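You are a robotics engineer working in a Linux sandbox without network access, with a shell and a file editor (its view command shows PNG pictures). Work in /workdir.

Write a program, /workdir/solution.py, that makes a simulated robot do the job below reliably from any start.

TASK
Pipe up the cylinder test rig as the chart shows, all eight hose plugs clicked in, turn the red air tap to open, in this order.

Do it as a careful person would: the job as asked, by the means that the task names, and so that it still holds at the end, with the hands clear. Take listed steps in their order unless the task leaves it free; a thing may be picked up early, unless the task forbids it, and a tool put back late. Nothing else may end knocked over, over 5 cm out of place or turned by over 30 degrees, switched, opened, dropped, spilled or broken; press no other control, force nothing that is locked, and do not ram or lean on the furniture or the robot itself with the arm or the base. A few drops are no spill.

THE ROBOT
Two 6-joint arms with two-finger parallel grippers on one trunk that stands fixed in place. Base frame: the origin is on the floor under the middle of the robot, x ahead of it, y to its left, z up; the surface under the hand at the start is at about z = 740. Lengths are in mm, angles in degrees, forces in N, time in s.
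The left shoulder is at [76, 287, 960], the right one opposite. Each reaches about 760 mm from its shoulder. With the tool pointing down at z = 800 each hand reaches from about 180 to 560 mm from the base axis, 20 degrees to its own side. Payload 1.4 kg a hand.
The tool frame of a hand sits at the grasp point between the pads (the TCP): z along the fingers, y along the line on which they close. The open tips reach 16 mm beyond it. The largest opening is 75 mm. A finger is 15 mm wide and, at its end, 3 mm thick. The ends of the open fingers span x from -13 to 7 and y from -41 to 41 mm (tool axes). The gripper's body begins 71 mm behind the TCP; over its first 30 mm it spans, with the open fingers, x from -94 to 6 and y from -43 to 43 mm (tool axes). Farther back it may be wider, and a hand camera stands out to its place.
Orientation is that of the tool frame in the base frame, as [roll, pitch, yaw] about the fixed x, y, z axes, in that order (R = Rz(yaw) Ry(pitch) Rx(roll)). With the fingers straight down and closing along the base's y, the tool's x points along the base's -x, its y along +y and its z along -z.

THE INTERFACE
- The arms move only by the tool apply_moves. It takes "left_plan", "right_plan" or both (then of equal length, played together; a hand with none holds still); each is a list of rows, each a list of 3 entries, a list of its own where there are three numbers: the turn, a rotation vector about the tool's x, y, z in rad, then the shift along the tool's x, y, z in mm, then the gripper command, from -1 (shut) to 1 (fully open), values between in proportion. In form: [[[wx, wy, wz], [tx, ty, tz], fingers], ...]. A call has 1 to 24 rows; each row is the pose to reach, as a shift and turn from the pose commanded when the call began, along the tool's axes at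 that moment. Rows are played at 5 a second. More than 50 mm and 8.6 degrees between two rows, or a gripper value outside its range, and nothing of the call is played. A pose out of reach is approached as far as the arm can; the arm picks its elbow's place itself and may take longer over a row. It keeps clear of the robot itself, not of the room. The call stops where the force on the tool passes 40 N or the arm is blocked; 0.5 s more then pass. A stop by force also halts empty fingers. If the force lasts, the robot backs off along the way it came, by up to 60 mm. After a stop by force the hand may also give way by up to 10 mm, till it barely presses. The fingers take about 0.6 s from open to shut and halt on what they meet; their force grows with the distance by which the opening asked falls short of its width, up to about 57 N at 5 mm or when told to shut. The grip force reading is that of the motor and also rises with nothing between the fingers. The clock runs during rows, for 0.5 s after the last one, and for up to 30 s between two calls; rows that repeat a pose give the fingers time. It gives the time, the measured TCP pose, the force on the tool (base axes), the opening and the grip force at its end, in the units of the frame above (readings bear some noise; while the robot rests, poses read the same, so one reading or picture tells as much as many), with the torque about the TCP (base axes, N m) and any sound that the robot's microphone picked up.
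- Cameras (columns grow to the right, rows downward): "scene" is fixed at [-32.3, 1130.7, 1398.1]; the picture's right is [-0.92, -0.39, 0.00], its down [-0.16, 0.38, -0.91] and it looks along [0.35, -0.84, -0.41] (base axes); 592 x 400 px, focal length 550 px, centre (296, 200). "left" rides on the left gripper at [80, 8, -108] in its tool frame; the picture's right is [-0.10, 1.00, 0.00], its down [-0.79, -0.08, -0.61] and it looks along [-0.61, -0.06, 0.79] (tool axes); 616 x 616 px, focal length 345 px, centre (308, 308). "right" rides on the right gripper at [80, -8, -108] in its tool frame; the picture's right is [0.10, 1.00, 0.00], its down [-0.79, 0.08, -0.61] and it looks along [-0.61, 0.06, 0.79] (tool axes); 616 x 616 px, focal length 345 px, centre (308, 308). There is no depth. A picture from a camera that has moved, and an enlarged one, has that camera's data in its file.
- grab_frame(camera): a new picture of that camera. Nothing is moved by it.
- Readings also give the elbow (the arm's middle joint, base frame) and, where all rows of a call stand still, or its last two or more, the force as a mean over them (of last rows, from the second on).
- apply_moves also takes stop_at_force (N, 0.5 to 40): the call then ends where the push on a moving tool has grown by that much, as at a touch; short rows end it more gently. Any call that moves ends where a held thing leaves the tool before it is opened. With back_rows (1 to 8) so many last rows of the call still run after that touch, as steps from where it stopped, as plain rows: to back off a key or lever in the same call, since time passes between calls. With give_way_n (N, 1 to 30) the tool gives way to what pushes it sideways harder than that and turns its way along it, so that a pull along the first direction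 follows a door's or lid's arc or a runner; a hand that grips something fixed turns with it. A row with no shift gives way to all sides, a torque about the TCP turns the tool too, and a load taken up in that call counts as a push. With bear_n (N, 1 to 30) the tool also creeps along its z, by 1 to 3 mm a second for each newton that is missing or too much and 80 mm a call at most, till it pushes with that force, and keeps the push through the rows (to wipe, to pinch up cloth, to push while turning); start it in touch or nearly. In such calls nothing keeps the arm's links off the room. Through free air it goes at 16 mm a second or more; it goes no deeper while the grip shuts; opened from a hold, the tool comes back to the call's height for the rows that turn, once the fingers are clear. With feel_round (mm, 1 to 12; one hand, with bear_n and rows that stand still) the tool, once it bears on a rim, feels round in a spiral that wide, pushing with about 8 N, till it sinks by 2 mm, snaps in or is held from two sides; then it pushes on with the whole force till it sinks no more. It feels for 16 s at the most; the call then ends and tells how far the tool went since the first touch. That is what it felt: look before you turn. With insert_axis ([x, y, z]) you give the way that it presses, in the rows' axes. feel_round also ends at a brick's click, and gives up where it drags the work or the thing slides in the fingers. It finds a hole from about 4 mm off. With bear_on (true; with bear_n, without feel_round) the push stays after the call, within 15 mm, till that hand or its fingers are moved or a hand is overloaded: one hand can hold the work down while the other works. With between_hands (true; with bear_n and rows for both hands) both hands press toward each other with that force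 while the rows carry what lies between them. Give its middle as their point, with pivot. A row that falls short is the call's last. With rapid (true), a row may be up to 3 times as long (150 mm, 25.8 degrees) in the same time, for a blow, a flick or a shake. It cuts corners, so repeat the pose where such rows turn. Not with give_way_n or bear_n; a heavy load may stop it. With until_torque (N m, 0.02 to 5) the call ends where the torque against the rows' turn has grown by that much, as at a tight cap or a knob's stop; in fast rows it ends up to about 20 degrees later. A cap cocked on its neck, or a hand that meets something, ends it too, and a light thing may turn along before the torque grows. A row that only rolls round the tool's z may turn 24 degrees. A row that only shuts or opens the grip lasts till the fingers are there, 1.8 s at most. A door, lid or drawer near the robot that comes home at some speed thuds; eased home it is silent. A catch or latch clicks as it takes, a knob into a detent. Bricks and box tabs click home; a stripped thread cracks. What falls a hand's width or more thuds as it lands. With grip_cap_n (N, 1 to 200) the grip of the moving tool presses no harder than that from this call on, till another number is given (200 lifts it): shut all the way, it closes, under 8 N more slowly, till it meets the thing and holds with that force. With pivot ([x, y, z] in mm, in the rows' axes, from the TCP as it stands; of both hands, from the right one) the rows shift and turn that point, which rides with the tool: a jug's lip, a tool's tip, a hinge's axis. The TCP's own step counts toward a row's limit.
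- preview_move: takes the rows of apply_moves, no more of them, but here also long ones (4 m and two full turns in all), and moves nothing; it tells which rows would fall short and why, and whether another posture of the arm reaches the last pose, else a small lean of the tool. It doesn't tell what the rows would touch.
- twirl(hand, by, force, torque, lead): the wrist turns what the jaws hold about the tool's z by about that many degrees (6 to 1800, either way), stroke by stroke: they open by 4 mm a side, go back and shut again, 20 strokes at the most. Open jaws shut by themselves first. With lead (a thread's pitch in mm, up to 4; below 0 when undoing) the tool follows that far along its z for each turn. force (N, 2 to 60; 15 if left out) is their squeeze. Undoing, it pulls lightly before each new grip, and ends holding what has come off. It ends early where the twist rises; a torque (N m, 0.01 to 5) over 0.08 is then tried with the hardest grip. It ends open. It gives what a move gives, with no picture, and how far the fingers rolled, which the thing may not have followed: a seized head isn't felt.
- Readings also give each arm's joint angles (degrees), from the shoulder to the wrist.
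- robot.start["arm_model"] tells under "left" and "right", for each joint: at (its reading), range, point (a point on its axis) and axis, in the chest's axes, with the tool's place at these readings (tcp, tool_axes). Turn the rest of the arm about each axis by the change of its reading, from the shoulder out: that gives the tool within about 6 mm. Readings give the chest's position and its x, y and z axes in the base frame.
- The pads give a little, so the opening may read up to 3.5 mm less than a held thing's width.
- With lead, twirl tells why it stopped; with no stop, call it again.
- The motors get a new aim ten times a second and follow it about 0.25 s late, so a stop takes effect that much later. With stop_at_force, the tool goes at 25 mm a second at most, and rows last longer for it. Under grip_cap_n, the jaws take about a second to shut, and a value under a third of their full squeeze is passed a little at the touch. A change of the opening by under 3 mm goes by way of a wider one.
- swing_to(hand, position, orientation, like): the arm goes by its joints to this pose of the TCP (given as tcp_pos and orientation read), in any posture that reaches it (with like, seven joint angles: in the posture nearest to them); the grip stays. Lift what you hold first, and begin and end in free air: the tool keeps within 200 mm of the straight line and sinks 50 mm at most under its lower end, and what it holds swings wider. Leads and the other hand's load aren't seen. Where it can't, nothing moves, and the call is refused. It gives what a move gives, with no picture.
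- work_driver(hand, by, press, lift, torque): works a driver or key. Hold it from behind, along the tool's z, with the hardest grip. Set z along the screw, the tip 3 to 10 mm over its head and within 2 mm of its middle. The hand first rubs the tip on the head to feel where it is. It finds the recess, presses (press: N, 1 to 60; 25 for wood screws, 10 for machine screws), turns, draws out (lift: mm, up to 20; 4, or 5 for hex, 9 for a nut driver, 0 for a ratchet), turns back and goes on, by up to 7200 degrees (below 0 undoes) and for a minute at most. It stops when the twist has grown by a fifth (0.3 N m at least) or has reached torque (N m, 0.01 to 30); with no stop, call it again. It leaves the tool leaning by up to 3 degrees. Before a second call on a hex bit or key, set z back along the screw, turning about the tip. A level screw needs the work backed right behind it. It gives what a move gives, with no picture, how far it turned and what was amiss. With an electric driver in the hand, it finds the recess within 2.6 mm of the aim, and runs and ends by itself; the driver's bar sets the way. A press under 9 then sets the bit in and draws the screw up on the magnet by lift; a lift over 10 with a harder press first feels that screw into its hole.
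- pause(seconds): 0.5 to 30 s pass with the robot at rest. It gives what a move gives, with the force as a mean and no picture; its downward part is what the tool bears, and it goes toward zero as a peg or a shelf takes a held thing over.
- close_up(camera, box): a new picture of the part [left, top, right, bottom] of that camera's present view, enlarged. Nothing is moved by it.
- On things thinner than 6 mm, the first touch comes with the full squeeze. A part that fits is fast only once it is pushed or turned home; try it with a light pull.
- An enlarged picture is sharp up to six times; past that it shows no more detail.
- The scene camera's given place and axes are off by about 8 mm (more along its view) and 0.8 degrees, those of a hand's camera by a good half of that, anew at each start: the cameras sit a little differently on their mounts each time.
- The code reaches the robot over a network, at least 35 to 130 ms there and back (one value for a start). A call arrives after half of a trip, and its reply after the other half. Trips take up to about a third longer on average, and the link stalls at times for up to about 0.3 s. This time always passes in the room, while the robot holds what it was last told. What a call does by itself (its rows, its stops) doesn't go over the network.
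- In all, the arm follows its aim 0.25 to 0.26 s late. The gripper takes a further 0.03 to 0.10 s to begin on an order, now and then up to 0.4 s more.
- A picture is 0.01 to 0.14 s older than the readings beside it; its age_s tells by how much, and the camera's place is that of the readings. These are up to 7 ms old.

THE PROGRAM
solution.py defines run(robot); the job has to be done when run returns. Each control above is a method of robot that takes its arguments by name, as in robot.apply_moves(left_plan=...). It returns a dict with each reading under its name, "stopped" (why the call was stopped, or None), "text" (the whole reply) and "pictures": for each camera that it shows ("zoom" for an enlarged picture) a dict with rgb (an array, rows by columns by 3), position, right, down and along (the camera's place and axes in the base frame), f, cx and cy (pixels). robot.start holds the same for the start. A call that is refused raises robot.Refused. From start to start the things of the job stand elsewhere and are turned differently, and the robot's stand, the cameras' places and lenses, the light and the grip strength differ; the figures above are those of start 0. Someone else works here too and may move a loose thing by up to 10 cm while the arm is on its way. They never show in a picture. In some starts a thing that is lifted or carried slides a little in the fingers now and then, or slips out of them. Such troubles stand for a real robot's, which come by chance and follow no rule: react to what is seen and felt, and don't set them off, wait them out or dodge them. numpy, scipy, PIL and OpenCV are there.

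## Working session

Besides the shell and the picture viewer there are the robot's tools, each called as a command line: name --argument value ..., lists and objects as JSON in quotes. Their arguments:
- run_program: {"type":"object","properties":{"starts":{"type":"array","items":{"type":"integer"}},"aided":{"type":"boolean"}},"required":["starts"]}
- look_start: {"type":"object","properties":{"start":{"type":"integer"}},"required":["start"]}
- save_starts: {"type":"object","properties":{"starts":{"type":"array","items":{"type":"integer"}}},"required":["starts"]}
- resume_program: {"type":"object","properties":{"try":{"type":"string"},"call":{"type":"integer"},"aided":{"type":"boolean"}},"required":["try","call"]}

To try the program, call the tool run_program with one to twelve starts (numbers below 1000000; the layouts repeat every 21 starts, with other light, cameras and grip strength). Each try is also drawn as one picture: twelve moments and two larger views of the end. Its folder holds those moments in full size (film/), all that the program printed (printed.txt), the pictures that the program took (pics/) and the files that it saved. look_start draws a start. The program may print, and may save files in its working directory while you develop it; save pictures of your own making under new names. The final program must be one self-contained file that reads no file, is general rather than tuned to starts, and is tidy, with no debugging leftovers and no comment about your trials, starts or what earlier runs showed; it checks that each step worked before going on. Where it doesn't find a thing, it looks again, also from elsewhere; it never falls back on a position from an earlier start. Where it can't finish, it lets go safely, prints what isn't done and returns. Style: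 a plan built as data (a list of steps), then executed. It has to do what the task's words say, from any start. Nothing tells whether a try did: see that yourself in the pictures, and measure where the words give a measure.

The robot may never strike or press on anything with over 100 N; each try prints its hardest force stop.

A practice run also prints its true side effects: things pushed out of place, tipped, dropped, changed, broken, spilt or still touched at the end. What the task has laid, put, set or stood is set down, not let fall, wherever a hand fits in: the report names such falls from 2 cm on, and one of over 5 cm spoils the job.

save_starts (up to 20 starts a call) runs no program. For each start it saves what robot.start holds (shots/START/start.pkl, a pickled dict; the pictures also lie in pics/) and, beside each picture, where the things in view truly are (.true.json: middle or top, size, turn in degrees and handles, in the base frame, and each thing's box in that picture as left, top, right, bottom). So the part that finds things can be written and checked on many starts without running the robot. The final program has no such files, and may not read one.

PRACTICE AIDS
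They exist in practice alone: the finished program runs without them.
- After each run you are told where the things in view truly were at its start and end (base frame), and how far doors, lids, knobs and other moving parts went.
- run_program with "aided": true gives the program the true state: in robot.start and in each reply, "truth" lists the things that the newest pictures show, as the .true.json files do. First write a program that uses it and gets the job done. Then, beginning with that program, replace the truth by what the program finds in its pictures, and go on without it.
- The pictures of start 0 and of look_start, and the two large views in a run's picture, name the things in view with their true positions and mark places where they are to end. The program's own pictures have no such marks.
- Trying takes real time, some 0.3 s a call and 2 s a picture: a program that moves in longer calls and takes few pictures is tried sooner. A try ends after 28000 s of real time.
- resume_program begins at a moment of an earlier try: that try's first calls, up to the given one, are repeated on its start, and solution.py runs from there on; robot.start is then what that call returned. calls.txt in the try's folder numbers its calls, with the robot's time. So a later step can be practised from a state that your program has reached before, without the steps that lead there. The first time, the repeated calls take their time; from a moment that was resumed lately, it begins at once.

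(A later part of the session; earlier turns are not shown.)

```bash
cd /workdir && cat src/b_view.py
```

```text
# ---------------------------------------------------------------- pictures

class View:
    """A picture with the place (t) and axes (R: right, down, along) of its camera."""

    def __init__(self, picture, R, t):
        self.picture, self.R, self.t = picture, R, t
        self.rgb, self.f = picture["rgb"], picture["f"]
        self.centre = np.array([picture["cx"], picture["cy"]]) - 0.5

    def moved(self, by):
        return View(self.picture, turn(by[:3]) @ self.R, self.t + by[3:])

    def depth(self, X):
        return (X - self.t) @ self.R[:, 2]

    def pixels(self, X):
        Y = (X - self.t) @ self.R
        return Y[..., :2] / np.maximum(Y[..., 2:], 1) * self.f + self.centre

    def ray(self, uv):
        flat = (uv - self.centre) / self.f
        return unit(np.concatenate([flat, np.ones_like(flat[..., :1])], -1) @ self.R.T)

    def at_height(self, uv, z):
        ray = self.ray(uv)
        return self.t + ray * (z - self.t[2]) / np.minimum(ray[..., 2:], -1e-3)

    def shows(self, uv, border=3):
        return ((uv > border) & (uv < np.array(self.rgb.shape[1::-1]) - 1 - border)).all(-1)

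    def edge_normals(self, X, along, outward):
        """Where bits of edge lie in the picture, and their outward normals there."""
        uv = self.pixels(X)
        normal = unit((self.pixels(X + 0.1 * along) - uv)[:, ::-1] * [-1, 1] + 1e-12)
        side = ((self.pixels(X + 0.1 * outward) - uv) * normal).sum(1)
        return uv, normal * np.where(side < 0, -1, 1)[:, None]


def blur(image, sigma):
    return cv2.GaussianBlur(image.astype(np.float32), (0, 0), sigma)


def sample(image, uv):
    grid = uv.reshape(-1, uv.shape[-2], 2).astype(np.float32)
    values = cv2.remap(image, grid, None, cv2.INTER_LINEAR, borderMode=cv2.BORDER_REPLICATE)
    return values.reshape(uv.shape[:-1] + image.shape[2:])


def find_edges(image, uv, normal, reach, least, step=0.5):
    """How far along each normal the picture falls most steeply, and whether it does."""
    s = np.arange(-reach - 2 * step, reach + 2.1 * step, step)
    profile = sample(image, uv[:, None] + normal[:, None] * s[:, None])
    fall, s = profile[:, :-2] - profile[:, 2:], s[2:-2]
    before, here, after = fall[:, :-2], fall[:, 1:-1], fall[:, 2:]
    peak = (here >= before) & (here > after) & (here > least)
    best = np.arange(len(uv)), np.argmax(peak * here * (1 - 0.5 * (s / reach) ** 2), 1)
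    curve = np.minimum(before - 2 * here + after, -1e-6)[best]
    return s[best[1]] + step / 2 * (before - after)[best] / curve, peak[best]


def robust_step(J, misses, scale, noise, prior, pull):
    """A Gauss-Newton step that ignores stray edges, and the information behind it."""
    step = np.zeros(J.shape[1])
    for _ in range(6):
        weight = 1 / (1 + ((misses - J @ step) / scale) ** 2) / noise ** 2
        information = J.T @ (J * weight[:, None])
        step = np.linalg.solve(information + prior, J.T @ (weight * misses) + prior @ pull)
    return step, information


# ---------------------------------------------------------------- the rig in a picture

class Rig:
    """The rig's white labels and dark socket holes, and the blocks that may hide them."""

    def __init__(self):
        self.bits = []
        for name, (x, y) in SOCKETS.items():
            self.hole(socket(name))
            if name.isdigit():
                self.label((-20.5, y, 767.5), UP, 18.4, 20.3)
                self.label((0, y + 18, 782), EX, 18.4, 16.3)
            else:
                self.label((x - 29, y, PLATE_Z), EX, 18.4, 20.3)
        self.label((-53, 0, PLATE_Z), EX, 12.4, 34.4)
        self.label((-31, 41, PLATE_Z), EX, 12.4, 34.4)
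        self.X, self.along, self.outward, self.facing = map(np.array, zip(*self.bits))
        self.blocks = np.array(
            [[-20, 50, 740, 20, 255, 781.5], [-92, 127, 740, -58, 243, 782],
             [-167, -13, 740, -133, 103, 782], [-81, 70, 757, -69, 140, 771],
             [-156, 90, 757, -144, 160, 771], [-17, -17, 740, 17, 17, 780]]
            + [[x - 9, y - 9, 770, x + 9, y + 9, 792] for x, y in SOCKETS.values()], float)

    def hole(self, middle):
        for angle in np.arange(12) * np.pi / 6:
            out = np.array([np.cos(angle), np.sin(angle), 0])
            self.bits.append((middle + 3.4 * out, np.cross(UP, out), -out, UP))

    def label(self, middle, up, height, width):
        for out, size, along, length in ((up, height, EY, width), (EY, width, up, height)):
            for side in (-1, 1):
                for part in (-0.3, -0.1, 0.1, 0.3):
                    X = middle + side * out * size / 2 + along * length * part
                    self.bits.append((X, along, side * out, np.cross(up, EY)))

    def hides(self, eye, X):
        way = (eye - X)[:, None] + 1e-6
        a, b = (self.blocks[:, :3] - X[:, None]) / way, (self.blocks[:, 3:] - X[:, None]) / way
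        enter, leave = np.minimum(a, b).max(2), np.maximum(a, b).min(2)
        return ((enter < leave) & (leave > 0.004) & (enter < 1)).any(1)

    def edges(self, view):
        uv, normal = view.edge_normals(self.X, self.along, self.outward)
        seen = ((unit(view.t - self.X) * self.facing).sum(1) > 0.2) & view.shows(uv)
        seen &= (view.depth(self.X) > 30) & ~self.hides(view.t, self.X)
        return self.X[seen], uv[seen], normal[seen]

    def guesses(self, view, reach):
        """Camera poses near the view's at which the labels match the picture best."""
        small = cv2.pyrDown(blur(view.rgb[..., 0], 1.2))
        slope = np.dstack([cv2.Sobel(small, -1, 1, 0), cv2.Sobel(small, -1, 0, 1)])
        slope /= np.linalg.norm(slope, axis=2, keepdims=True) + 60
        slope = np.pad(slope, ((reach, reach), (reach, reach), (0, 0)))
        way, found = RIG_MIDDLE - view.t, []
        for roll in np.radians(np.arange(-10, 11, 2.5)):
            for nearer in (-0.06, 0, 0.06):
                trial = view.moved(np.r_[unit(way) * roll, way * nearer])
                _, uv, normal = self.edges(trial)
                if len(uv) < 50:
                    continue
                pattern = np.zeros(small.shape + (2,), np.float32)
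                np.add.at(pattern, tuple(np.round(uv / 2).astype(int).T[::-1]), -normal)
                _, score, _, at = cv2.minMaxLoc(cv2.matchTemplate(slope, pattern, cv2.TM_CCORR))
                rays = trial.ray(uv.mean(0) + [2 * (np.array(at) - reach), [0, 0]])
                found.append((score, trial.moved(np.r_[np.cross(*rays), 0, 0, 0])))
        return [trial for _, trial in sorted(found, key=lambda f: -f[0])[:5]]

    def fit(self, view, reaches, turn_doubt, shift_doubt):
        """The view with its camera set right, the edges that agree, and their information."""
        red = blur(view.rgb[..., 0], 0.8)
        prior = np.diag([np.radians(turn_doubt) ** -2] * 3 + [shift_doubt ** -2.0] * 3)
        total = np.zeros(6)
        for reach in reaches:
            X, uv, normal = self.edges(view)
            if len(X) < 10:
                return view, 0, np.zeros((6, 6))
            misses, found = find_edges(red, uv, normal, reach, 5)
            X, normal, misses = X[found], normal[found], misses[found]
            Y = (X - view.t) @ view.R
            slope = np.c_[normal, -(normal * Y[:, :2]).sum(1) / Y[:, 2]] * view.f / Y[:, 2:]
            slope = slope @ view.R.T
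            J = np.c_[np.cross(slope, X - view.t), -slope]
            step, information = robust_step(J, misses, 0.2 * reach, 0.3 * reach, prior, -total)
            view, total = view.moved(step), total + step
        return view, int((np.abs(misses - J @ step) < 0.7).sum()), information

    def white(self, view):
        """Gains that make the labels white."""
        X, uv, normal = self.edges(view)
        colours = sample(blur(view.rgb, 0.8), (uv - 2.5 * normal)[None])[0]
        colours = colours[(colours.min(1) > 110) & (colours.max(1) < 250)]
        if len(colours) < 10:
            return np.ones(3)
        return np.median(colours.mean(1, keepdims=True) / colours, 0)


RIG = Rig()
```

```bash
cd /workdir && cat src/c_plug.py
```

```text
# ---------------------------------------------------------------- plugs in a picture

def ramp(values, low, high):
    return np.clip((values - low) / (high - low), 0, 1).astype(np.float32)


def colour_maps(rgb, scale):
    """How much each pixel looks like brass, steel or a hose, at scale pixels per mm."""
    r, g, b = np.moveaxis(blur(rgb, max(0.6, 0.2 * scale)), 2, 0)
    warmth = (r - b) / (r + b + 30)
    warm = ramp(warmth, 0.05, 0.17) * ramp(g / (r + 1), 0.5, 0.65)
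    disc = cv2.getStructuringElement(cv2.MORPH_ELLIPSE, (int(4.5 * scale) * 2 + 1,) * 2)
    glint = cv2.morphologyEx(warm, cv2.MORPH_CLOSE, disc) * ramp(r, 170, 210)
    warm = np.maximum(warm, glint)
    return {"warm": warm, "brass": warm * (1 - 0.9 * ramp(warmth, 0.42, 0.58)),
            "yellow": warm * ramp(warmth, 0.33, 0.5), "blue": ramp(-warmth, 0.36, 0.52),
            "steel": ramp(warmth, -0.2, -0.1) * ramp(r / (g + 1), 0.8, 0.92) * (1 - warm)}


class Plug:
    """What is known of a plug: its hexagon's middle, its axis toward the hose, the doubt."""

    def __init__(self, colour, middle, axis, doubt, score=0.0):
        self.colour, self.middle, self.axis = colour, middle, axis
        self.doubt, self.score = doubt, score

    def at(self, s):
        return self.middle + np.multiply.outer(s, self.axis)

    def changed(self, by, doubt=None):
        return Plug(self.colour, self.middle + by[:3], unit(self.axis + by[3:6]),
                    self.doubt if doubt is None else doubt, self.score)

    def loosened(self, shift, degrees):
        return self.changed(np.zeros(6), self.doubt + spread(shift, degrees))

    def carried(self, p, R):
        """The same plug in a frame in which its present frame has the pose p, R."""
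        both = np.kron(np.eye(2), R)
        return Plug(self.colour, p + R @ self.middle, R @ self.axis,
                    both @ self.doubt @ both.T, self.score)


def spread(shift, degrees):
    return np.diag(np.r_[np.ones(3) * shift, np.ones(3) * np.radians(degrees)] ** 2)


def grid(along, across):
    return np.array([(s, w) for s in along for w in across], float)


# Patches of a plug's picture (mm along, across), the map they show or don't, their weight.
PATCHES = [
    (grid((-11.5, -6, 0, 4, 7.5), (-5.5, -2, 2, 5.5)), "brass", True, 4.0),
    (grid((-10, -4, 2, 7), (-10, 10)), "warm", False, 1.5),
    (grid((-17, -21), (-5.5, 0, 5.5)), "warm", False, 1.5),
    (grid((-18, -20, -23, -25), (-1, 1)), "steel", True, 0.7),
    (grid((17, 21), (-7.5, 7.5)), "warm", False, 0.7),
    (grid((12.5, 15), (-2.5, 0, 2.5)), "hose", True, 2.0),
    (grid((18, 21, 24, 27), (0,)), "hose", True, 0.8),
]


def likeness(maps, view, colour, states):
    """From 0 to 1: how much the picture looks like plugs in these states (middle, axis)."""
    middle, axis = states[:, :3], states[:, 3:]
    side = unit(np.cross(axis, view.t - middle) + 1e-9)
    uv = view.pixels(middle)
    along, across = view.pixels(middle + axis) - uv, view.pixels(middle + side) - uv
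    total = 0
    for points, name, wanted, weight in PATCHES:
        at = uv[:, None] + points[:, :1] * along[:, None] + points[:, 1:] * across[:, None]
        share = sample(maps[colour if name == "hose" else name], at).mean(1)
        total = total + weight * np.log(0.05 + 0.95 * (share if wanted else 1 - share))
    return np.exp(total / sum(patch[3] for patch in PATCHES))


def search_near(maps, view, prior, uv):
    """The plug that the prior allows and that best matches the picture near a pixel."""
    random = np.random.default_rng(0)
    firm, mean = np.linalg.inv(prior.doubt), np.r_[prior.middle, prior.axis]
    near = np.linalg.inv(prior.doubt[:3, :3] + 9 * np.eye(3))
    ray = view.ray(uv)
    reach = ray @ near @ (prior.middle - view.t) / (ray @ near @ ray)
    spot = view.t + reach * ray
    if reach < 60 or (spot - prior.middle) @ near @ (spot - prior.middle) > 16:
        return None
    place = np.linalg.inv(firm[:3, :3] + (np.eye(3) - 0.99 * np.outer(ray, ray)) / 4)
    axes = unit(random.multivariate_normal(prior.axis, 2 * prior.doubt[3:, 3:], 1200))
    slides = random.uniform(-7, 7, (1200, 1)) * (np.trace(prior.doubt[:3, :3]) > 40)
    start = place @ (firm[:3, :3] @ (prior.middle - spot)) + spot
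    states = np.c_[random.multivariate_normal(start, place, 1200) + slides * axes, axes]
    for _ in range(5):
        scores = likeness(maps, view, prior.colour, states)
        merit = scores - 0.004 * np.einsum("ni,ij,nj->n", states - mean, firm, states - mean)
        order = np.argsort(-merit)[:40]
        best = states[order][states[order, 3:] @ states[order[0], 3:] > 0.6]
        states = random.multivariate_normal(best.mean(0), 1.5 * np.cov(best.T, ddof=0)
                                            + spread(0.4, 2.5), 300)
        states[:, 3:] = unit(states[:, 3:])
    return Plug(prior.colour, best[:, :3].mean(0), unit(best[:, 3:].mean(0)), prior.doubt,
                scores[order[0]])


def find_plugs(view, prior, scale, rolls, least=0.62):
    """The plugs in a view that agree with a prior, the likeliest first."""
    maps = colour_maps(view.rgb, scale)
    solid = (blur(maps["brass"], 0.9 * scale) > 0.5).astype(np.uint8)
    radius = cv2.distanceTransform(solid, cv2.DIST_L2, 5)
    found = []
    for _ in range(40):
        _, size, _, uv = cv2.minMaxLoc(radius)
        if size < 2.6 * scale:
            break
        cv2.circle(radius, uv, int(1.8 * size) + 1, 0, -1)
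        plug = search_near(maps, view, prior, np.array(uv, float))
        if plug is not None and plug.score > least:
            found.append(plug)
    kept = []
    for plug in sorted(found, key=lambda p: -p.score):
        if all(np.linalg.norm(np.cross(view.ray(view.pixels(plug.middle)), k.middle - view.t)) > 11
               for k in kept):
            share, plug = fit_outline(plug, prior, view, rolls)
            plug.share = share
            kept.append(plug)
    return kept


def brass_outline(plug, eye, roll, choice=None):
    """Points on the outline of a plug's brass: places, directions, outward normals."""
    axis = plug.axis
    side = unit(np.cross(axis, eye - plug.middle))
    near = np.cross(side, axis)
    angles = roll + np.arange(7) * np.pi / 3
    corners = HEX_R * (np.outer(np.cos(angles), side) + np.outer(np.sin(angles), near))
    if choice is None:
        width = corners @ side / ((eye - plug.middle - corners) @ near)
        choice = (width.argmin(), width.argmax(), np.sign((eye - plug.at(PLUG_FRONT)) @ axis),
                  -np.sign((eye - plug.at(HEX_HALF)) @ axis), corners @ side, corners @ near)
    left, right, front, rear, across, toward = choice
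    bits = []
    for sign, corner in ((-1, left), (1, right)):
        bits += [(plug.at(s) + corners[corner], axis, sign * side) for s in np.arange(-8, 9, 2)]
        bits += [(plug.at(s) + sign * COLLAR_R * side, axis, sign * side)
                 for s in (-12.4, -11.6, -10.8)]
    for angle in np.radians(np.arange(35, 146, 10)):
        if front > 0 or abs(np.cos(angle)) > 0.5:
            out = np.cos(angle) * side + front * np.sin(angle) * near
            bits.append((plug.at(PLUG_FRONT) + COLLAR_R * out, np.cross(axis, out), -axis))
    for k in range(6):
        for part in (0.15, 0.38, 0.62, 0.85):
            mix = np.array([1 - part, part])
            clear = abs(mix @ across[k:k + 2]) > 5.9 or (rear > 0 and plug.colour == "blue")
            if clear and rear * toward[k:k + 2].mean() > 3:
                bits.append((plug.at(HEX_HALF) + mix @ corners[k:k + 2],
                             unit(corners[k + 1] - corners[k]), axis))
    return (*map(np.array, zip(*bits)), choice)


def fit_outline(plug, prior, view, rolls):
    """Fits the brass outline, beginning at plug; gives the share of its edges that agree."""
    scale = view.f / view.depth(plug.middle)
    r, _, b = np.moveaxis(blur(view.rgb, max(0.6, 0.13 * scale)), 2, 0)
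    firm = np.zeros((7, 7))
    firm[:6, :6] = np.linalg.inv(prior.doubt)
    firm[3:6, 3:6] += 1e3 * np.outer(plug.axis, plug.axis)
    firm[6, 6] = (25 if len(rolls) > 1 else 2500)
    aim = prior.axis if prior.axis @ prior.axis > 0.9 else unit(np.linalg.solve(
        firm[3:6, 3:6], 1e3 * plug.axis))
    fits = []
    for first_roll in rolls:
        now, roll = plug, first_roll
        for reach in (2.5, 2.0, 1.4, 1.0, 0.7, 0.6):
            X, along, outward, choice = brass_outline(now, view.t, roll)
            uv, normal = view.edge_normals(X, along, outward)
            image = 150 * np.minimum((r - b) / (r + b + 30), 0.3) if reach > 1.2 else r - b
            misses, found = find_edges(image, uv, normal, max(reach * scale, 1.5), 3,
                                       max(0.5, 0.1 * scale))
            found &= view.shows(uv)
            J = np.array([((view.pixels(brass_outline(now.changed(e), view.t, roll + e[6], choice)[0])
                            - uv) * normal).sum(1) / 0.002 for e in 0.002 * np.eye(7)]).T[found]
            pull = np.r_[prior.middle - now.middle, aim - now.axis, first_roll - roll]
            tolerance = max(0.2 * reach * scale, 0.35)
            step, information = robust_step(J, misses[found], tolerance, 1.5 * tolerance, firm, pull)
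            now = now.changed(step, np.linalg.inv(information + firm)[:6, :6])
            roll += step[6]
        agreed = 1 / (1 + ((misses[found] - J @ step) / (1.5 * tolerance)) ** 2)
        fits.append((agreed.sum() / len(X), now))
    return max(fits, key=lambda fit: fit[0])


ANY_ROLL = np.radians([10, 30, 50])


def lying_plugs(view, colour):
    """The plugs of a colour that lie on the table in a view."""
    anywhere = Plug(colour, np.array([-100.0, 100.0, TABLE_Z + 8]), np.zeros(3),
                    spread([300, 400, 1.5], [60, 60, 4]))
    return find_plugs(view, anywhere, view.f / (view.t[2] - TABLE_Z), np.radians([30]))
```

```bash
cd /workdir && cat dev/base.py dev/tips.py dev/load.py dev/prep.py dev/t1.py; cat mm.py tr.py
```

```text
import pickle, time
import cv2
np.set_printoptions(precision=1,suppress=True,linewidth=200)
def rpy(o): return Rot.from_euler('xyz',o,degrees=True).as_matrix()
def to_rpy(R): return Rot.from_matrix(R).as_euler('xyz',degrees=True).tolist()
def rvec(R): return Rot.from_matrix(R).as_rotvec()
class Dev:
    def __init__(s,robot):
        s.r=robot; s.last=robot.start; s.log=[]
        s.cmd={h:s.pose(h) for h in('left','right')}; s.g={h:s.last[h+'_opening']/37.5-1 if s.last[h+'_finger_force']<3 else -1 for h in('left','right')}
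        s.g={h:float(np.clip(v,-1,1)) for h,v in s.g.items()}
    def pose(s,h): return np.array(s.last[h+'_tcp_pos'],float),rpy(s.last[h+'_orientation'])
    def note(s,rep,tag):
        if 'left_tcp_pos' in rep: s.last=rep
        s.log.append((tag,dict(rep),{h:(v[0].copy(),v[1].copy()) for h,v in s.cmd.items()}))
        return rep
    def show(s,h,tag=''):
        p,R=s.pose(h); c,Rc=s.cmd[h]; L=s.last
        print(len(s.log),tag,h,'t',L['time_s'],'p',p,'dp',p-c,'dR',np.degrees(rvec(R@Rc.T)),'F',L[h+'_force'],'T',L[h+'_wrist_torque'],'op',L[h+'_opening'],L[h+'_finger_force'],'q',L[h+'_joint angles'],'STOP:'+L['stopped'] if L['stopped'] else '')
    def swing(s,h,p,R,like=None):
        kw={} if like is None else {'like':like}
        rep=s.r.swing_to(hand=h,position=[float(v) for v in p],orientation=to_rpy(R),**kw); s.cmd[h]=(np.array(p,float),R); s.note(rep,'swing'); s.show(h,'swing'); return rep
    def go(s,h,p=None,R=None,g=None,step=40,ang=7,hold=0,tag='go',**kw):
        p0,R0=s.cmd[h]; p=p0 if p is None else np.array(p,float); R=R0 if R is None else R
        if g is not None: s.g[h]=g
        w=rvec(R0.T@R); n=int(max(1,np.ceil(np.linalg.norm(p-p0)/step),np.ceil(np.degrees(np.linalg.norm(w))/ang)))
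        way=[(p0+(p-p0)*i/n,R0@rv(w*i/n)) for i in range(1,n+1)]+[(p,R)]*hold
        for b in range(0,len(way),24):
            p0,R0=s.cmd[h]
            rows=[[rvec(R0.T@Ri).tolist(),(R0.T@(pi-p0)).tolist(),float(s.g[h])] for pi,Ri in way[b:b+24]]
            rep=s.r.apply_moves(**{h+'_plan':rows},**kw); s.cmd[h]=way[b:b+24][-1]; s.note(rep,tag); s.show(h,tag)
            if rep['stopped']: s.cmd[h]=s.pose(h); break
        return rep
    def pic(s,cam,box=None,tag='pic'):
        rep=s.r.grab_frame(camera=cam) if box is None else s.r.close_up(camera=cam,box=box)
        s.log.append((tag,dict(rep),dict(s.last,pictures=None))); return rep
    def save(s): pickle.dump(s.log,open('log.pkl','wb'))
def tru(rep,names=('plug',)):
    for t in rep.get('truth',[]):
        if any(n in t['name'] for n in names): print('   ',t['name'],t['centre'],t.get('yaw'),t.get('tilt'),t.get('foot_top_z'),t.get('corners',''))
def look_pose(hand,target,yaw,lean,dist,up=22):
    R=tool(yaw,lean); cam=np.array([80,8 if hand=='left' else -8,-108.])
    a=np.radians(37.6-up); d=R@np.array([-np.sin(a),0,np.cos(a)])
    return np.array(target)-d*dist-R@cam,R
import sys,pickle,time; exec(open('dev/kin.py').read()); exec(open('dev/vis.py').read())
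np.set_printoptions(precision=2,suppress=True,linewidth=200)
def rpy(o): return Rot.from_euler('xyz',o,degrees=True).as_matrix()
def tips(imgs):
    g=np.max([cv2.GaussianBlur(i.max(2),(0,0),.6) for i in imgs],0)[220:360,160:460]
    g=cv2.resize(g,None,fx=4,fy=4,interpolation=cv2.INTER_CUBIC)
    lo=np.percentile(g,8); hi=np.median(g[:100]); m=(g<lo+.4*(hi-lo)).astype(np.uint8); m=cv2.morphologyEx(m,cv2.MORPH_OPEN,np.ones((5,5)))
    n,lab,st,_=cv2.connectedComponentsWithStats(m); out=[]
    for k in sorted(sorted(range(1,n),key=lambda k:-st[k,4])[:2],key=lambda k:st[k,0]):
        top=st[k,1]; ys,xs=np.nonzero(lab[top:top+20]==k); out.append([(xs.mean()+.5)/4-.5+160,(top)/4-.5+220])
    return np.array(out)
if __name__=='__main__':
  for run in('005_start0','005_start4'):
    L=pickle.load(open(f'runs/{run}/log.pkl','rb'))
    for h in('left','right'):
        I=[r['pictures'][h]['rgb'] for t,r,c in L if t=='pic' and h in r['pictures']]
        print(run,h,[tips(I[k:k+4]).ravel() for k in (0,4,8,12)])
  for h,sg in(('left',1),('right',-1)):
    o=[]
    for s in range(20):
        S=pickle.load(open(f'shots/{s}/start.pkl','rb')); pic=S['pictures'][h]; t=tips([pic['rgb']])
        if len(t)<2 or abs(t[1,0]-t[0,0]-182)>20 or abs(t[0,1]-t[1,1]+-18*sg)>6: continue
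        c=Cam(pic); R=rpy(S[h+'_orientation']); c.t=R.T@(c.t-S[h+'_tcp_pos']); c.R=R.T@c.R
        r=c.ray(t); mount=np.array([80,8*sg,-108]); X=mount+r*(124/r[:,2:]); o.append(np.r_[X.mean(0)[:2],X[1]-X[0],S[h+'_opening'],c.t,np.degrees(Rot.from_matrix(c.R).as_rotvec())])
    o=np.array(o); print(h,len(o),np.mean(o,0),'\n   ',o.std(0))
import glob,pickle,json,time,sys
for f in sorted(glob.glob('/workdir/src/[a-y]_*.py')): exec(compile(open(f).read(),f,'exec'))
np.set_printoptions(precision=2,suppress=True,linewidth=200)
def raw_view(pic,off=(0,0,0)):
    return View(pic,turn(turn_vector(np.array([pic['right'],pic['down'],pic['along']]).T)),np.array(pic['position'],float)-off)
def draw_plug(im,view,p,col=(255,0,255),k=1):
    X=brass_outline(p,view.t,np.radians(30))[0]
    for u in view.pixels(X): cv2.circle(im,tuple(((u+.5)*k).astype(int)),1,col,-1)
    a,b=(view.pixels(p.at(np.array([PLUG_TIP,PLUG_REAR])))+.5)*k; cv2.circle(im,tuple(a.astype(int)),3,col,1); cv2.circle(im,tuple(b.astype(int)),1,col,1)
def montage(ims,cols,out,sc=1):
    ims=[cv2.resize(np.clip(i,0,255).astype(np.uint8),None,fx=sc,fy=sc,interpolation=cv2.INTER_AREA) for i in ims]
    h=max(i.shape[0] for i in ims); w=max(i.shape[1] for i in ims); M=np.zeros((h*((len(ims)+cols-1)//cols),w*cols,3),np.uint8)
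    for k,i in enumerate(ims): M[k//cols*h:k//cols*h+i.shape[0],k%cols*w:k%cols*w+i.shape[1]]=i
    cv2.imwrite(out,M[...,::-1])
exec(open('/workdir/dev/load.py').read())
D=[]
def add(pic,T,off,tag):
    v=raw_view(pic,off)
    fits=[RIG.fit(g,(6,4,3,2,2),2,10) for g in RIG.guesses(v,35)]
    if not fits: return
    v,n,H=max(fits,key=lambda f:f[1])
    if n<150: return
    D.append((tag,dict(v.picture),RIG.white(v),v.R,v.t,[t for t in T if 'plug' in t['name']],off))
for s in range(20):
    S=pickle.load(open(f'shots/{s}/start.pkl','rb'))
    tap=[t for f in glob.glob(f'shots/{s}/pics/*.true.json') for t in json.load(open(f))['things'] if 'tap' in t['name']][0]['pivot']; off=np.array([tap[0],tap[1],0])
    for h in('left','right'): add(S['pictures'][h],json.load(open(f'shots/{s}/pics/000_{h}.true.json'))['things'],off,f'{s}{h[0]}')
pickle.dump(D,open('dev/set1.pkl','wb'))
C={}; crops=[]
for tag,pic,w,R,t,T,off in D:
    v=View(pic,R,t); im=blur(v.rgb*w,.7)
    C.setdefault('white',[]).append(w*100)
    for X in ([-130,200,748],[-100,40,748],[-170,170,748]):
        u=v.pixels(np.array([X],float))
        if v.shows(u)[0] and u[0,1]<250: C.setdefault('plate',[]).append(sample(im,u[None])[0,0])
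    for p in T:
        a=np.radians(p['yaw']-90); ax=np.array([np.cos(a),np.sin(a),0]); c=np.array(p['centre'])-off; sd=np.cross(UP,ax); u=v.pixels(c)
        if not v.shows(u,25) or u[1]>245: continue
        for nm,s in(('nip',-16),('brass',4),(p['name'][:4],20),('hose'+p['name'][0],32)):
            cols=sample(im,v.pixels(c+s*ax+np.arange(-3,4)[:,None]*sd*(.5 if nm=='nip' else 1))[None])[0]
            k=np.argmax(cols[:,0]-cols[:,2]) if nm in('yell','hosey') else np.argmin(cols[:,0]/cols[:,2]) if nm in('blue','hoseb') else 3
            C.setdefault(nm,[]).append(cols[k])
        C.setdefault('table',[]).append(sample(im,v.pixels(c+sd*18)[None,None])[0,0])
        x,y=u.astype(int); crops.append(cv2.resize((v.rgb*w)[y-24:y+25,x-18:x+19],None,fx=3,fy=3,interpolation=cv2.INTER_CUBIC))
for k,c in C.items():
    c=np.array(c); r,g,b=c.T; q=lambda x:np.percentile(x,[3,25,50,75,97]); print(k.ljust(6),np.median(c,0).round(),'warm',q((r-b)/(r+b+30)),'(b-g)',q((b-g)/(b+20)),'r/g',q(r/g))
montage(crops[::2][:48],16,'view/a.png')
exec(open('/workdir/dev/load.py').read())
E=[];F=[];M=[];crops=[]
for tag,pic,w,R,t,TP,off in pickle.load(open('dev/set1.pkl','rb')):
    v=View(dict(pic,rgb=pic['rgb']*w),R,t); used=set()
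    for p in lying_plugs(v,'yellow')+lying_plugs(v,'blue'):
        c=p.at(-4.5)+off; k=min(range(len(TP)),key=lambda k:np.linalg.norm(c-TP[k]['centre'])); t=TP[k]; e=c-t['centre']
        dy=(np.degrees(np.arctan2(p.axis[1],p.axis[0]))+90-t['yaw']+180)%360-180
        if np.linalg.norm(e)<15 and abs(dy)<30 and t['name'][0]==p.colour[0]: E.append(np.r_[e,dy,p.score,p.share]); used.add(k)
        elif p.middle[0]<60: F.append(f'{tag} {p.colour[0]} sc{p.score:.2f} sh{p.share:.2f} e{np.linalg.norm(e):.0f} dy{dy:.0f}')
    for k,t in enumerate(TP):
        u=v.pixels(np.array(t['centre'])-off)
        if k not in used and v.shows(u,25) and u[1]<250: M.append(tag); x,y=u.astype(int); crops.append(cv2.resize(v.rgb[y-24:y+25,x-18:x+19],None,fx=3,fy=3))
E=np.array(E); print(len(E),np.median(E,0),E.std(0),np.percentile(E,[0,5,95,100],axis=0),sep='\n'); print(len(F),F[:14]); print(len(M),M[:30])
if crops: montage(crops[:16],16,'view/a.png')
import sys,cv2,numpy as np
# usage: mm.py out cols scale files...
out,cols,sc=sys.argv[1],int(sys.argv[2]),float(sys.argv[3]); ims=[]
for f in sys.argv[4:]:
    i=cv2.imread(f); i=cv2.resize(i,None,fx=sc,fy=sc,interpolation=cv2.INTER_AREA); cv2.putText(i,f.split('/')[-1][:-4],(3,14),0,0.5,(0,0,255),1); ims.append(i)
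h=max(i.shape[0] for i in ims); w=max(i.shape[1] for i in ims)
M=np.zeros((h*((len(ims)+cols-1)//cols),w*cols,3),np.uint8)
for k,i in enumerate(ims): M[k//cols*h:k//cols*h+i.shape[0],k%cols*w:k%cols*w+i.shape[1]]=i
cv2.imwrite(out,M)
import json,glob
for s in range(20):
    seen={}
    for f in glob.glob(f'shots/{s}/pics/*.true.json'):
        for t in json.load(open(f))['things']:
            seen[(t['name'],tuple(t['centre']))]=t
    out=[]
    for (n,c),t in sorted(seen.items(),key=lambda kv:-kv[0][1][1]):
        if 'plug' in n: out.append(f"{n[0]}({c[0]:.0f},{c[1]:.0f},{c[2]:.0f}|{t['yaw']:.0f})")
        if 'tap' in n: out.append(f"TAP{t['pivot']}")
    print(s,' '.join(out))
```

```bash
cd /workdir && cat dev/kin.py dev/ba1.py dev/lag.py dev/e2.py dev/e3.py; python3 tr.py
```

```text
import numpy as np
from scipy.spatial.transform import Rotation as Rot
def rv(v): return Rot.from_rotvec(v).as_matrix()
def Rx(a): return rv([np.radians(a),0,0])
def Ry(a): return rv([0,np.radians(a),0])
def Rz(a): return rv([0,0,np.radians(a)])
DOWN=np.diag([-1.,1,-1])
def tool(yaw,lean):
    "lean>0: fingers point forward"
    return Rz(yaw)@Ry(-lean)@DOWN
class Kin:
    def __init__(s,m,chest):
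        k=[i for i in range(7) if np.linalg.norm(m['axis'][i])>0.5]; s.k=k
        s.at=np.array(m['at'])[k]; s.lim=np.array(m['range'])[k]
        s.pt=np.array(m['point'])[k]+chest; s.ax=np.array(m['axis'])[k]; s.ax/=np.linalg.norm(s.ax,axis=1)[:,None]
        s.p0=np.array(m['tcp'])+chest; s.R0=np.array(m['tool_axes']).T
        u,_,v=np.linalg.svd(s.R0); s.R0=u@v
    def fk(s,q):
        R=np.eye(3); t=np.zeros(3); P=[];A=[]
        for i in range(6):
            P.append(R@s.pt[i]+t); A.append(R@s.ax[i])
            r=rv(s.ax[i]*np.radians(q[i]-s.at[i])); t=t+R@(s.pt[i]-r@s.pt[i]); R=R@r
        return R@s.p0+t,R@s.R0,np.array(P),np.array(A)
    def ik(s,p,R,q=None,n=60):
        q=np.array(s.at if q is None else q,float)
        for _ in range(n):
            p1,R1,P,A=s.fk(q)
            e=np.r_[p-p1,200*Rot.from_matrix(R@R1.T).as_rotvec()]
            if np.linalg.norm(e)<0.05: break
            J=np.r_[np.cross(A,p1-P).T,200*A.T]
            d=np.degrees(np.linalg.solve(J.T@J+25*np.eye(6),J.T@e))
            q=np.clip(q+d*min(1,20/np.abs(d).max()),s.lim[:,0],s.lim[:,1])
        return q,np.linalg.norm(e)
import sys,pickle,time; exec(open('dev/kin.py').read()); exec(open('dev/vis.py').read())
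np.set_printoptions(precision=2,suppress=True,linewidth=200)
P={'zm': 794, 'zc': 794, 'xm': 519.0, 'y4': 20, 'dy': 50.0, 'xA': 444, 'yA': 175, 'yB': 85, 'xC': 369, 'yC': -55, 'yD': 35, 'lw': 20.35, 'lh': 18.32, 'xlA': 415, 'xlC': 340, 'xS': 466, 'yS': -55, 'xO': 488, 'yO': -14, 'sw': 34.39, 'sh': 12.5, 'ow': 34.36, 'oh': 12.47, 'xf': 498.5, 'zf': 767.55, 'fw': 20.29, 'fh': 18.4, 'zt': 782, 'ty': 18.42, 'tw': 15.45, 'th': 18.39, 'xt': 519, 'rh': 3.41, 'fy': -0.0, 'ly': 0.01}
E=rig_edges(P);B=rig_boxes(P); V=[]
for run,off in (('005_start0',[0,0,0]),('005_start4',[-50,-50,0])):
    for t,r,c in pickle.load(open(f'runs/{run}/log.pkl','rb')):
        if t!='pic': continue
        k,pic=list(r['pictures'].items())[0]
        c0=Cam(pic); c0.t=c0.t-off
        if k=='zoom':
            cam,n,v,H=fit_cam(Cam(pic,cam.R,cam.t),E,B,(6,4,3,2),(.003,1))
        else:
            hand=k; cam,n,v,H=max((fit_cam(x,E,B) for x in coarse(c0,E,B)),key=lambda o:o[1])
        V.append(dict(run=run,hand=hand,zoom=k=='zoom',cam=(pic,cam.R,cam.t),read=c,off=off,n=n,v=v))
print(np.sort([round(v['n']/v['v'],2) for v in V])[:12])
keys=[k for k in P if k not in('xm','y4','dy')]; s=50/P['dy']
P={k:(748+(v-748)*s if k[0]=='z' else 519+(v-519)*s if k[0]=='x' else 18.5+(v-18.5)*s if k[0]=='y' else v*s) for k,v in P.items()}
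for v in V: p,R,t=v['cam']; o=np.array([519,18.5,748]); v['cam']=(p,R,o+(t-o)*s)
for it in range(8):
    E=rig_edges(P);B=rig_boxes(P); dX=np.stack([rig_edges({**P,k:P[k]+1})[0]-E[0] for k in keys],-1)
    A=np.eye(len(keys))*.1; b=np.zeros(len(keys)); rr=[]
    for v in V:
        cam,v['n'],v['v'],v['H']=fit_cam(Cam(*v['cam']),E,B,(3,2,2),(.01,3)); v['cam']=(cam.pic,cam.R,cam.t)
        if v['n']<.4*v['v'] or v['n']<20: continue
        p,n,ok=rig_px(cam,E,B); d,good,_=find_edges(red(cam,.8),p,n,3 if it<4 else 2); good&=ok
        J,g=cam_jac(cam,E[0][good],n[good]); Jp=np.einsum('ni,nik->nk',g,dX[good]); r=d[good]; w=1/(1+(r/.5)**2); rr+=list(r)
        Hc=np.linalg.inv(J.T@(J*w[:,None])+np.diag([1e2]*3+[1e-3]*3)); C=Jp.T@(J*w[:,None])
        A+=Jp.T@(Jp*w[:,None])-C@Hc@C.T; b+=Jp.T@(w*r)-C@Hc@(J.T@(w*r))
    x=np.linalg.solve(A,b); P.update({k:P[k]+d for k,d in zip(keys,x)}); print(it,np.median(np.abs(rr)),np.abs(x).max())
print({k:round(float(v),2) for k,v in P.items()}); print(np.sort([round(v['n']/v['v'],2) for v in V])[:12])
pickle.dump((P,V),open('dev/ba1.pkl','wb'))
import sys,pickle,time; exec(open('dev/kin.py').read())
import cv2
np.set_printoptions(precision=2,suppress=True,linewidth=200)
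def rpy(o): return Rot.from_euler('xyz',o,degrees=True).as_matrix()
for run,st in(('005_start0',0),('005_start4',4)):
  S=pickle.load(open(f'shots/{st}/start.pkl','rb')); L=pickle.load(open(f'runs/{run}/log.pkl','rb'))
  for h in('left','right'):
    K=Kin(S['arm_model'][h],np.array(S['chest position'])); prev=None; out=[]
    for t,r,c in L:
        if t=='pic': continue
        if any('out of reach' in k for k in r): break
        if prev is not None and t=='go' and np.linalg.norm(prev[0]-c[h][0])>1:
            q0=np.array(r[h+'_joint angles'])[K.k]
            q=K.ik(np.array(r[h+'_tcp_pos']),rpy(r[h+'_orientation']),q0)[0]; qc=K.ik(*c[h],q)[0]
            qp=K.ik(c[h][0]*.9+prev[0]*.1,c[h][1]@rv(.1*Rot.from_matrix(c[h][1].T@prev[1]).as_rotvec()),q)[0]
            out.append((q-qc,qc-qp))
        prev=c[h]
    e=np.array([o[0] for o in out]); v=np.array([o[1] for o in out])
    print(run,h,len(e))
    for nm,m in(('+',v>.3),('-',v<-.3)):
        x=np.where(m,e,np.nan); print('  ',nm,np.nanmean(x,0),np.nanstd(x,0))
def run(robot):
    D=Dev(robot)
    try:
        R=tool(-2,-25); p=np.array([314,236.6,748.])
        D.swing('left',[330,237,900],tool(0,0))
        D.go('left',p+[0,0,50],R,g=0.1); D.go('left',hold=2); D.pic('left',[200,180,420,400])
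        D.go('left',p+[0,0,4],R,step=10,stop_at_force=10); D.pic('left',[200,180,420,400]); D.pic('scene',[200,200,380,350])
        D.go('left',g=-1,hold=4); D.pic('left',[200,180,420,400])
        D.go('left',p+[0,0,60]); tru(D.pic('scene',[200,180,440,380]),['blue'])
        D.go('left',p+[40,0,80],tool(0,65)); tru(D.pic('scene',[160,150,440,380]),['blue']); D.pic('left')
        D.go('left',p+[60,0,200],tool(0,65)); tru(D.pic('scene',[100,100,440,380]),['blue']); D.pic('left')
        D.go('left',p+[60,0,300],tool(0,20)); tru(D.pic('scene',[100,50,440,380]),['blue']); D.pic('left')
        D.go('left',hold=10); tru(D.pic('scene',[100,50,440,380]),['blue']);
    finally: D.save()
def run(robot):
    D=Dev(robot)
    tap=[t for t in robot.start['truth'] if 'tap' in t['name']][0]['pivot']
    c=np.array([tap[0]-65,tap[1]+110,770.])
    rng=np.random.default_rng(int(tap[0]+tap[1]))
    try:
        for h,sg in (('left',1),('right',-1)):
            o='right' if h=='left' else 'left'
            K=Kin(robot.start['arm_model'][h],np.array(robot.start['chest position']))
            D.swing(o,[280,-sg*350,1000],tool(0,0))
            D.swing(h,[300,sg*200,1000],tool(0,0))
            n=0
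            while n<26:
                yaw=-sg*rng.uniform(-15,70); lean=rng.uniform(-20,60); dist=rng.uniform(190,340)
                p,R=look_pose(h,c+[rng.uniform(-30,50),rng.uniform(-40,40),0],yaw,lean,dist,rng.uniform(15,25))
                q,e=K.ik(p,R)
                if e>1 or p[2]<860 or p[0]>tap[0]+10 or (p+R@[80,0,-108])[2]<850 or sg*p[1]<-130: continue
                D.go(h,p,R,hold=2); D.pic(h); n+=1
                if n in (1,5,9) and robot.start['left_tcp_pos'][0]==249.2:
                    for b in ([100,0,320,220],[300,0,520,220],[200,150,420,370]): D.pic(h,b)
            D.go(h,[300,sg*200,1000],tool(0,0))
    finally: D.save()
0 y(346,400,748|81) y(337,347,748|81) b(305,291,748|88) b(303,237,748|88) TAP[519.0, -55.0, 780.0] y(318,-139,748|71) y(300,-190,748|71) b(477,-233,748|71) b(459,-284,748|70)
1 y(405,384,748|56) y(379,342,749|54) b(309,332,748|83) b(304,279,748|84) TAP[519.0, -55.0, 780.0] y(294,-136,748|100) y(303,-189,748|100) b(331,-256,748|105) b(345,-308,748|105)
2 y(287,306,748|92) y(289,252,748|92) b(240,195,748|97) b(247,141,748|97) TAP[469.0, -155.0, 780.0] y(284,-232,748|88) y(281,-286,748|87) b(410,-353,748|65) b(387,-401,748|64)
3 y(427,390,748|65) y(409,340,748|65) b(454,296,749|84) b(444,245,748|83) TAP[569.0, -55.0, 780.0] y(401,-135,748|106) y(416,-187,748|106) b(390,-256,748|80) b(381,-309,748|80)
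4 y(384,330,748|65) y(362,281,748|65) b(288,263,748|110) b(306,212,748|110) TAP[469.0, -105.0, 780.0] y(297,-172,748|93) y(300,-226,748|93) b(359,-286,748|60) b(332,-332,748|60)
5 y(357,260,748|96) y(362,206,748|95) b(365,139,748|92) b(367,85,748|92) TAP[569.0, -205.0, 780.0] y(424,-275,748|69) y(405,-325,748|68) b(431,-405,748|87) b(428,-459,748|87)
6 y(362,392,748|73) y(345,341,748|71) b(435,327,749|108) b(453,275,748|110) TAP[569.0, -55.0, 780.0] y(337,-133,748|110) y(356,-183,748|110) b(471,-216,748|111) b(490,-267,748|111)
7 y(370,290,748|89) y(369,234,748|89) b(251,225,748|106) b(265,174,748|106) TAP[469.0, -155.0, 780.0] y(298,-215,748|90) y(298,-269,748|90) b(328,-384,748|100) b(338,-437,748|100)
8 y(349,303,748|66) y(327,254,748|65) b(399,209,748|95) b(404,156,748|94) TAP[519.0, -155.0, 780.0] y(411,-239,748|103) y(423,-292,748|102) b(414,-376,748|95) b(418,-430,748|94)
9 y(385,411,748|94) y(389,357,748|94) b(265,292,748|70) b(247,242,748|70) TAP[469.0, -55.0, 780.0] y(250,-119,748|116) y(273,-167,748|116) b(293,-239,748|81) b(285,-292,748|81)
10 y(429,278,748|95) y(434,224,748|95) b(341,197,748|86) b(337,144,748|86) TAP[519.0, -155.0, 780.0] y(291,-228,748|96) y(297,-281,748|95) b(452,-348,748|56) b(422,-393,748|56)
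11 y(410,223,748|94) b(324,213,748|58) y(413,170,748|93) b(295,168,748|58) TAP[519.0, -155.0, 780.0] y(410,-247,748|88) y(408,-301,748|87) b(426,-387,748|93) b(428,-441,748|93)
12 y(398,441,748|78) y(386,388,748|78) b(481,362,748|76) b(468,310,748|75) TAP[569.0, -5.0, 780.0] y(453,-85,748|109) b(339,-95,748|109) y(468,-133,748|107) b(356,-146,748|108)
13 y(333,284,748|97) y(340,231,748|97) b(419,193,748|77) b(407,141,748|77) TAP[519.0, -155.0, 780.0] y(353,-234,748|74) y(338,-286,748|74) b(416,-351,748|80) b(407,-404,748|80)
14 y(300,388,748|91) y(301,334,748|91) b(445,311,748|80) b(436,258,748|80) TAP[519.0, -55.0, 780.0] y(311,-141,748|96) y(317,-194,748|96) b(480,-226,748|84) b(474,-279,748|84)
15 y(468,390,748|80) y(458,337,748|79) b(362,283,748|103) b(374,230,748|103) TAP[569.0, -55.0, 780.0] y(490,-138,748|67) y(469,-187,748|66) b(479,-257,748|70) b(460,-308,748|69)
16 y(334,334,748|93) y(337,280,748|93) b(471,268,748|117) b(496,220,748|117) TAP[569.0, -105.0, 780.0] y(438,-182,748|86) y(434,-236,748|86) b(386,-286,748|103) b(398,-338,748|103)
17 y(418,450,748|84) b(490,414,749|95) y(410,396,748|83) b(493,369,748|91) TAP[569.0, -5.0, 780.0] y(355,-40,749|-152) y(337,-55,748|-114) b(338,-200,748|143) b(433,-245,748|169)
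18 y(462,323,748|84) y(457,270,748|84) b(338,190,748|90) b(338,136,748|91) TAP[569.0, -105.0, 780.0] y(340,-142,748|100) y(349,-195,748|99) b(428,-202,748|76) b(415,-255,748|76)
19 y(401,343,748|93) y(403,289,748|93) b(385,247,748|80) b(376,194,748|80) TAP[519.0, -105.0, 780.0] y(424,-185,748|126) y(456,-228,748|126) b(364,-318,748|125) b(395,-362,748|125)
```

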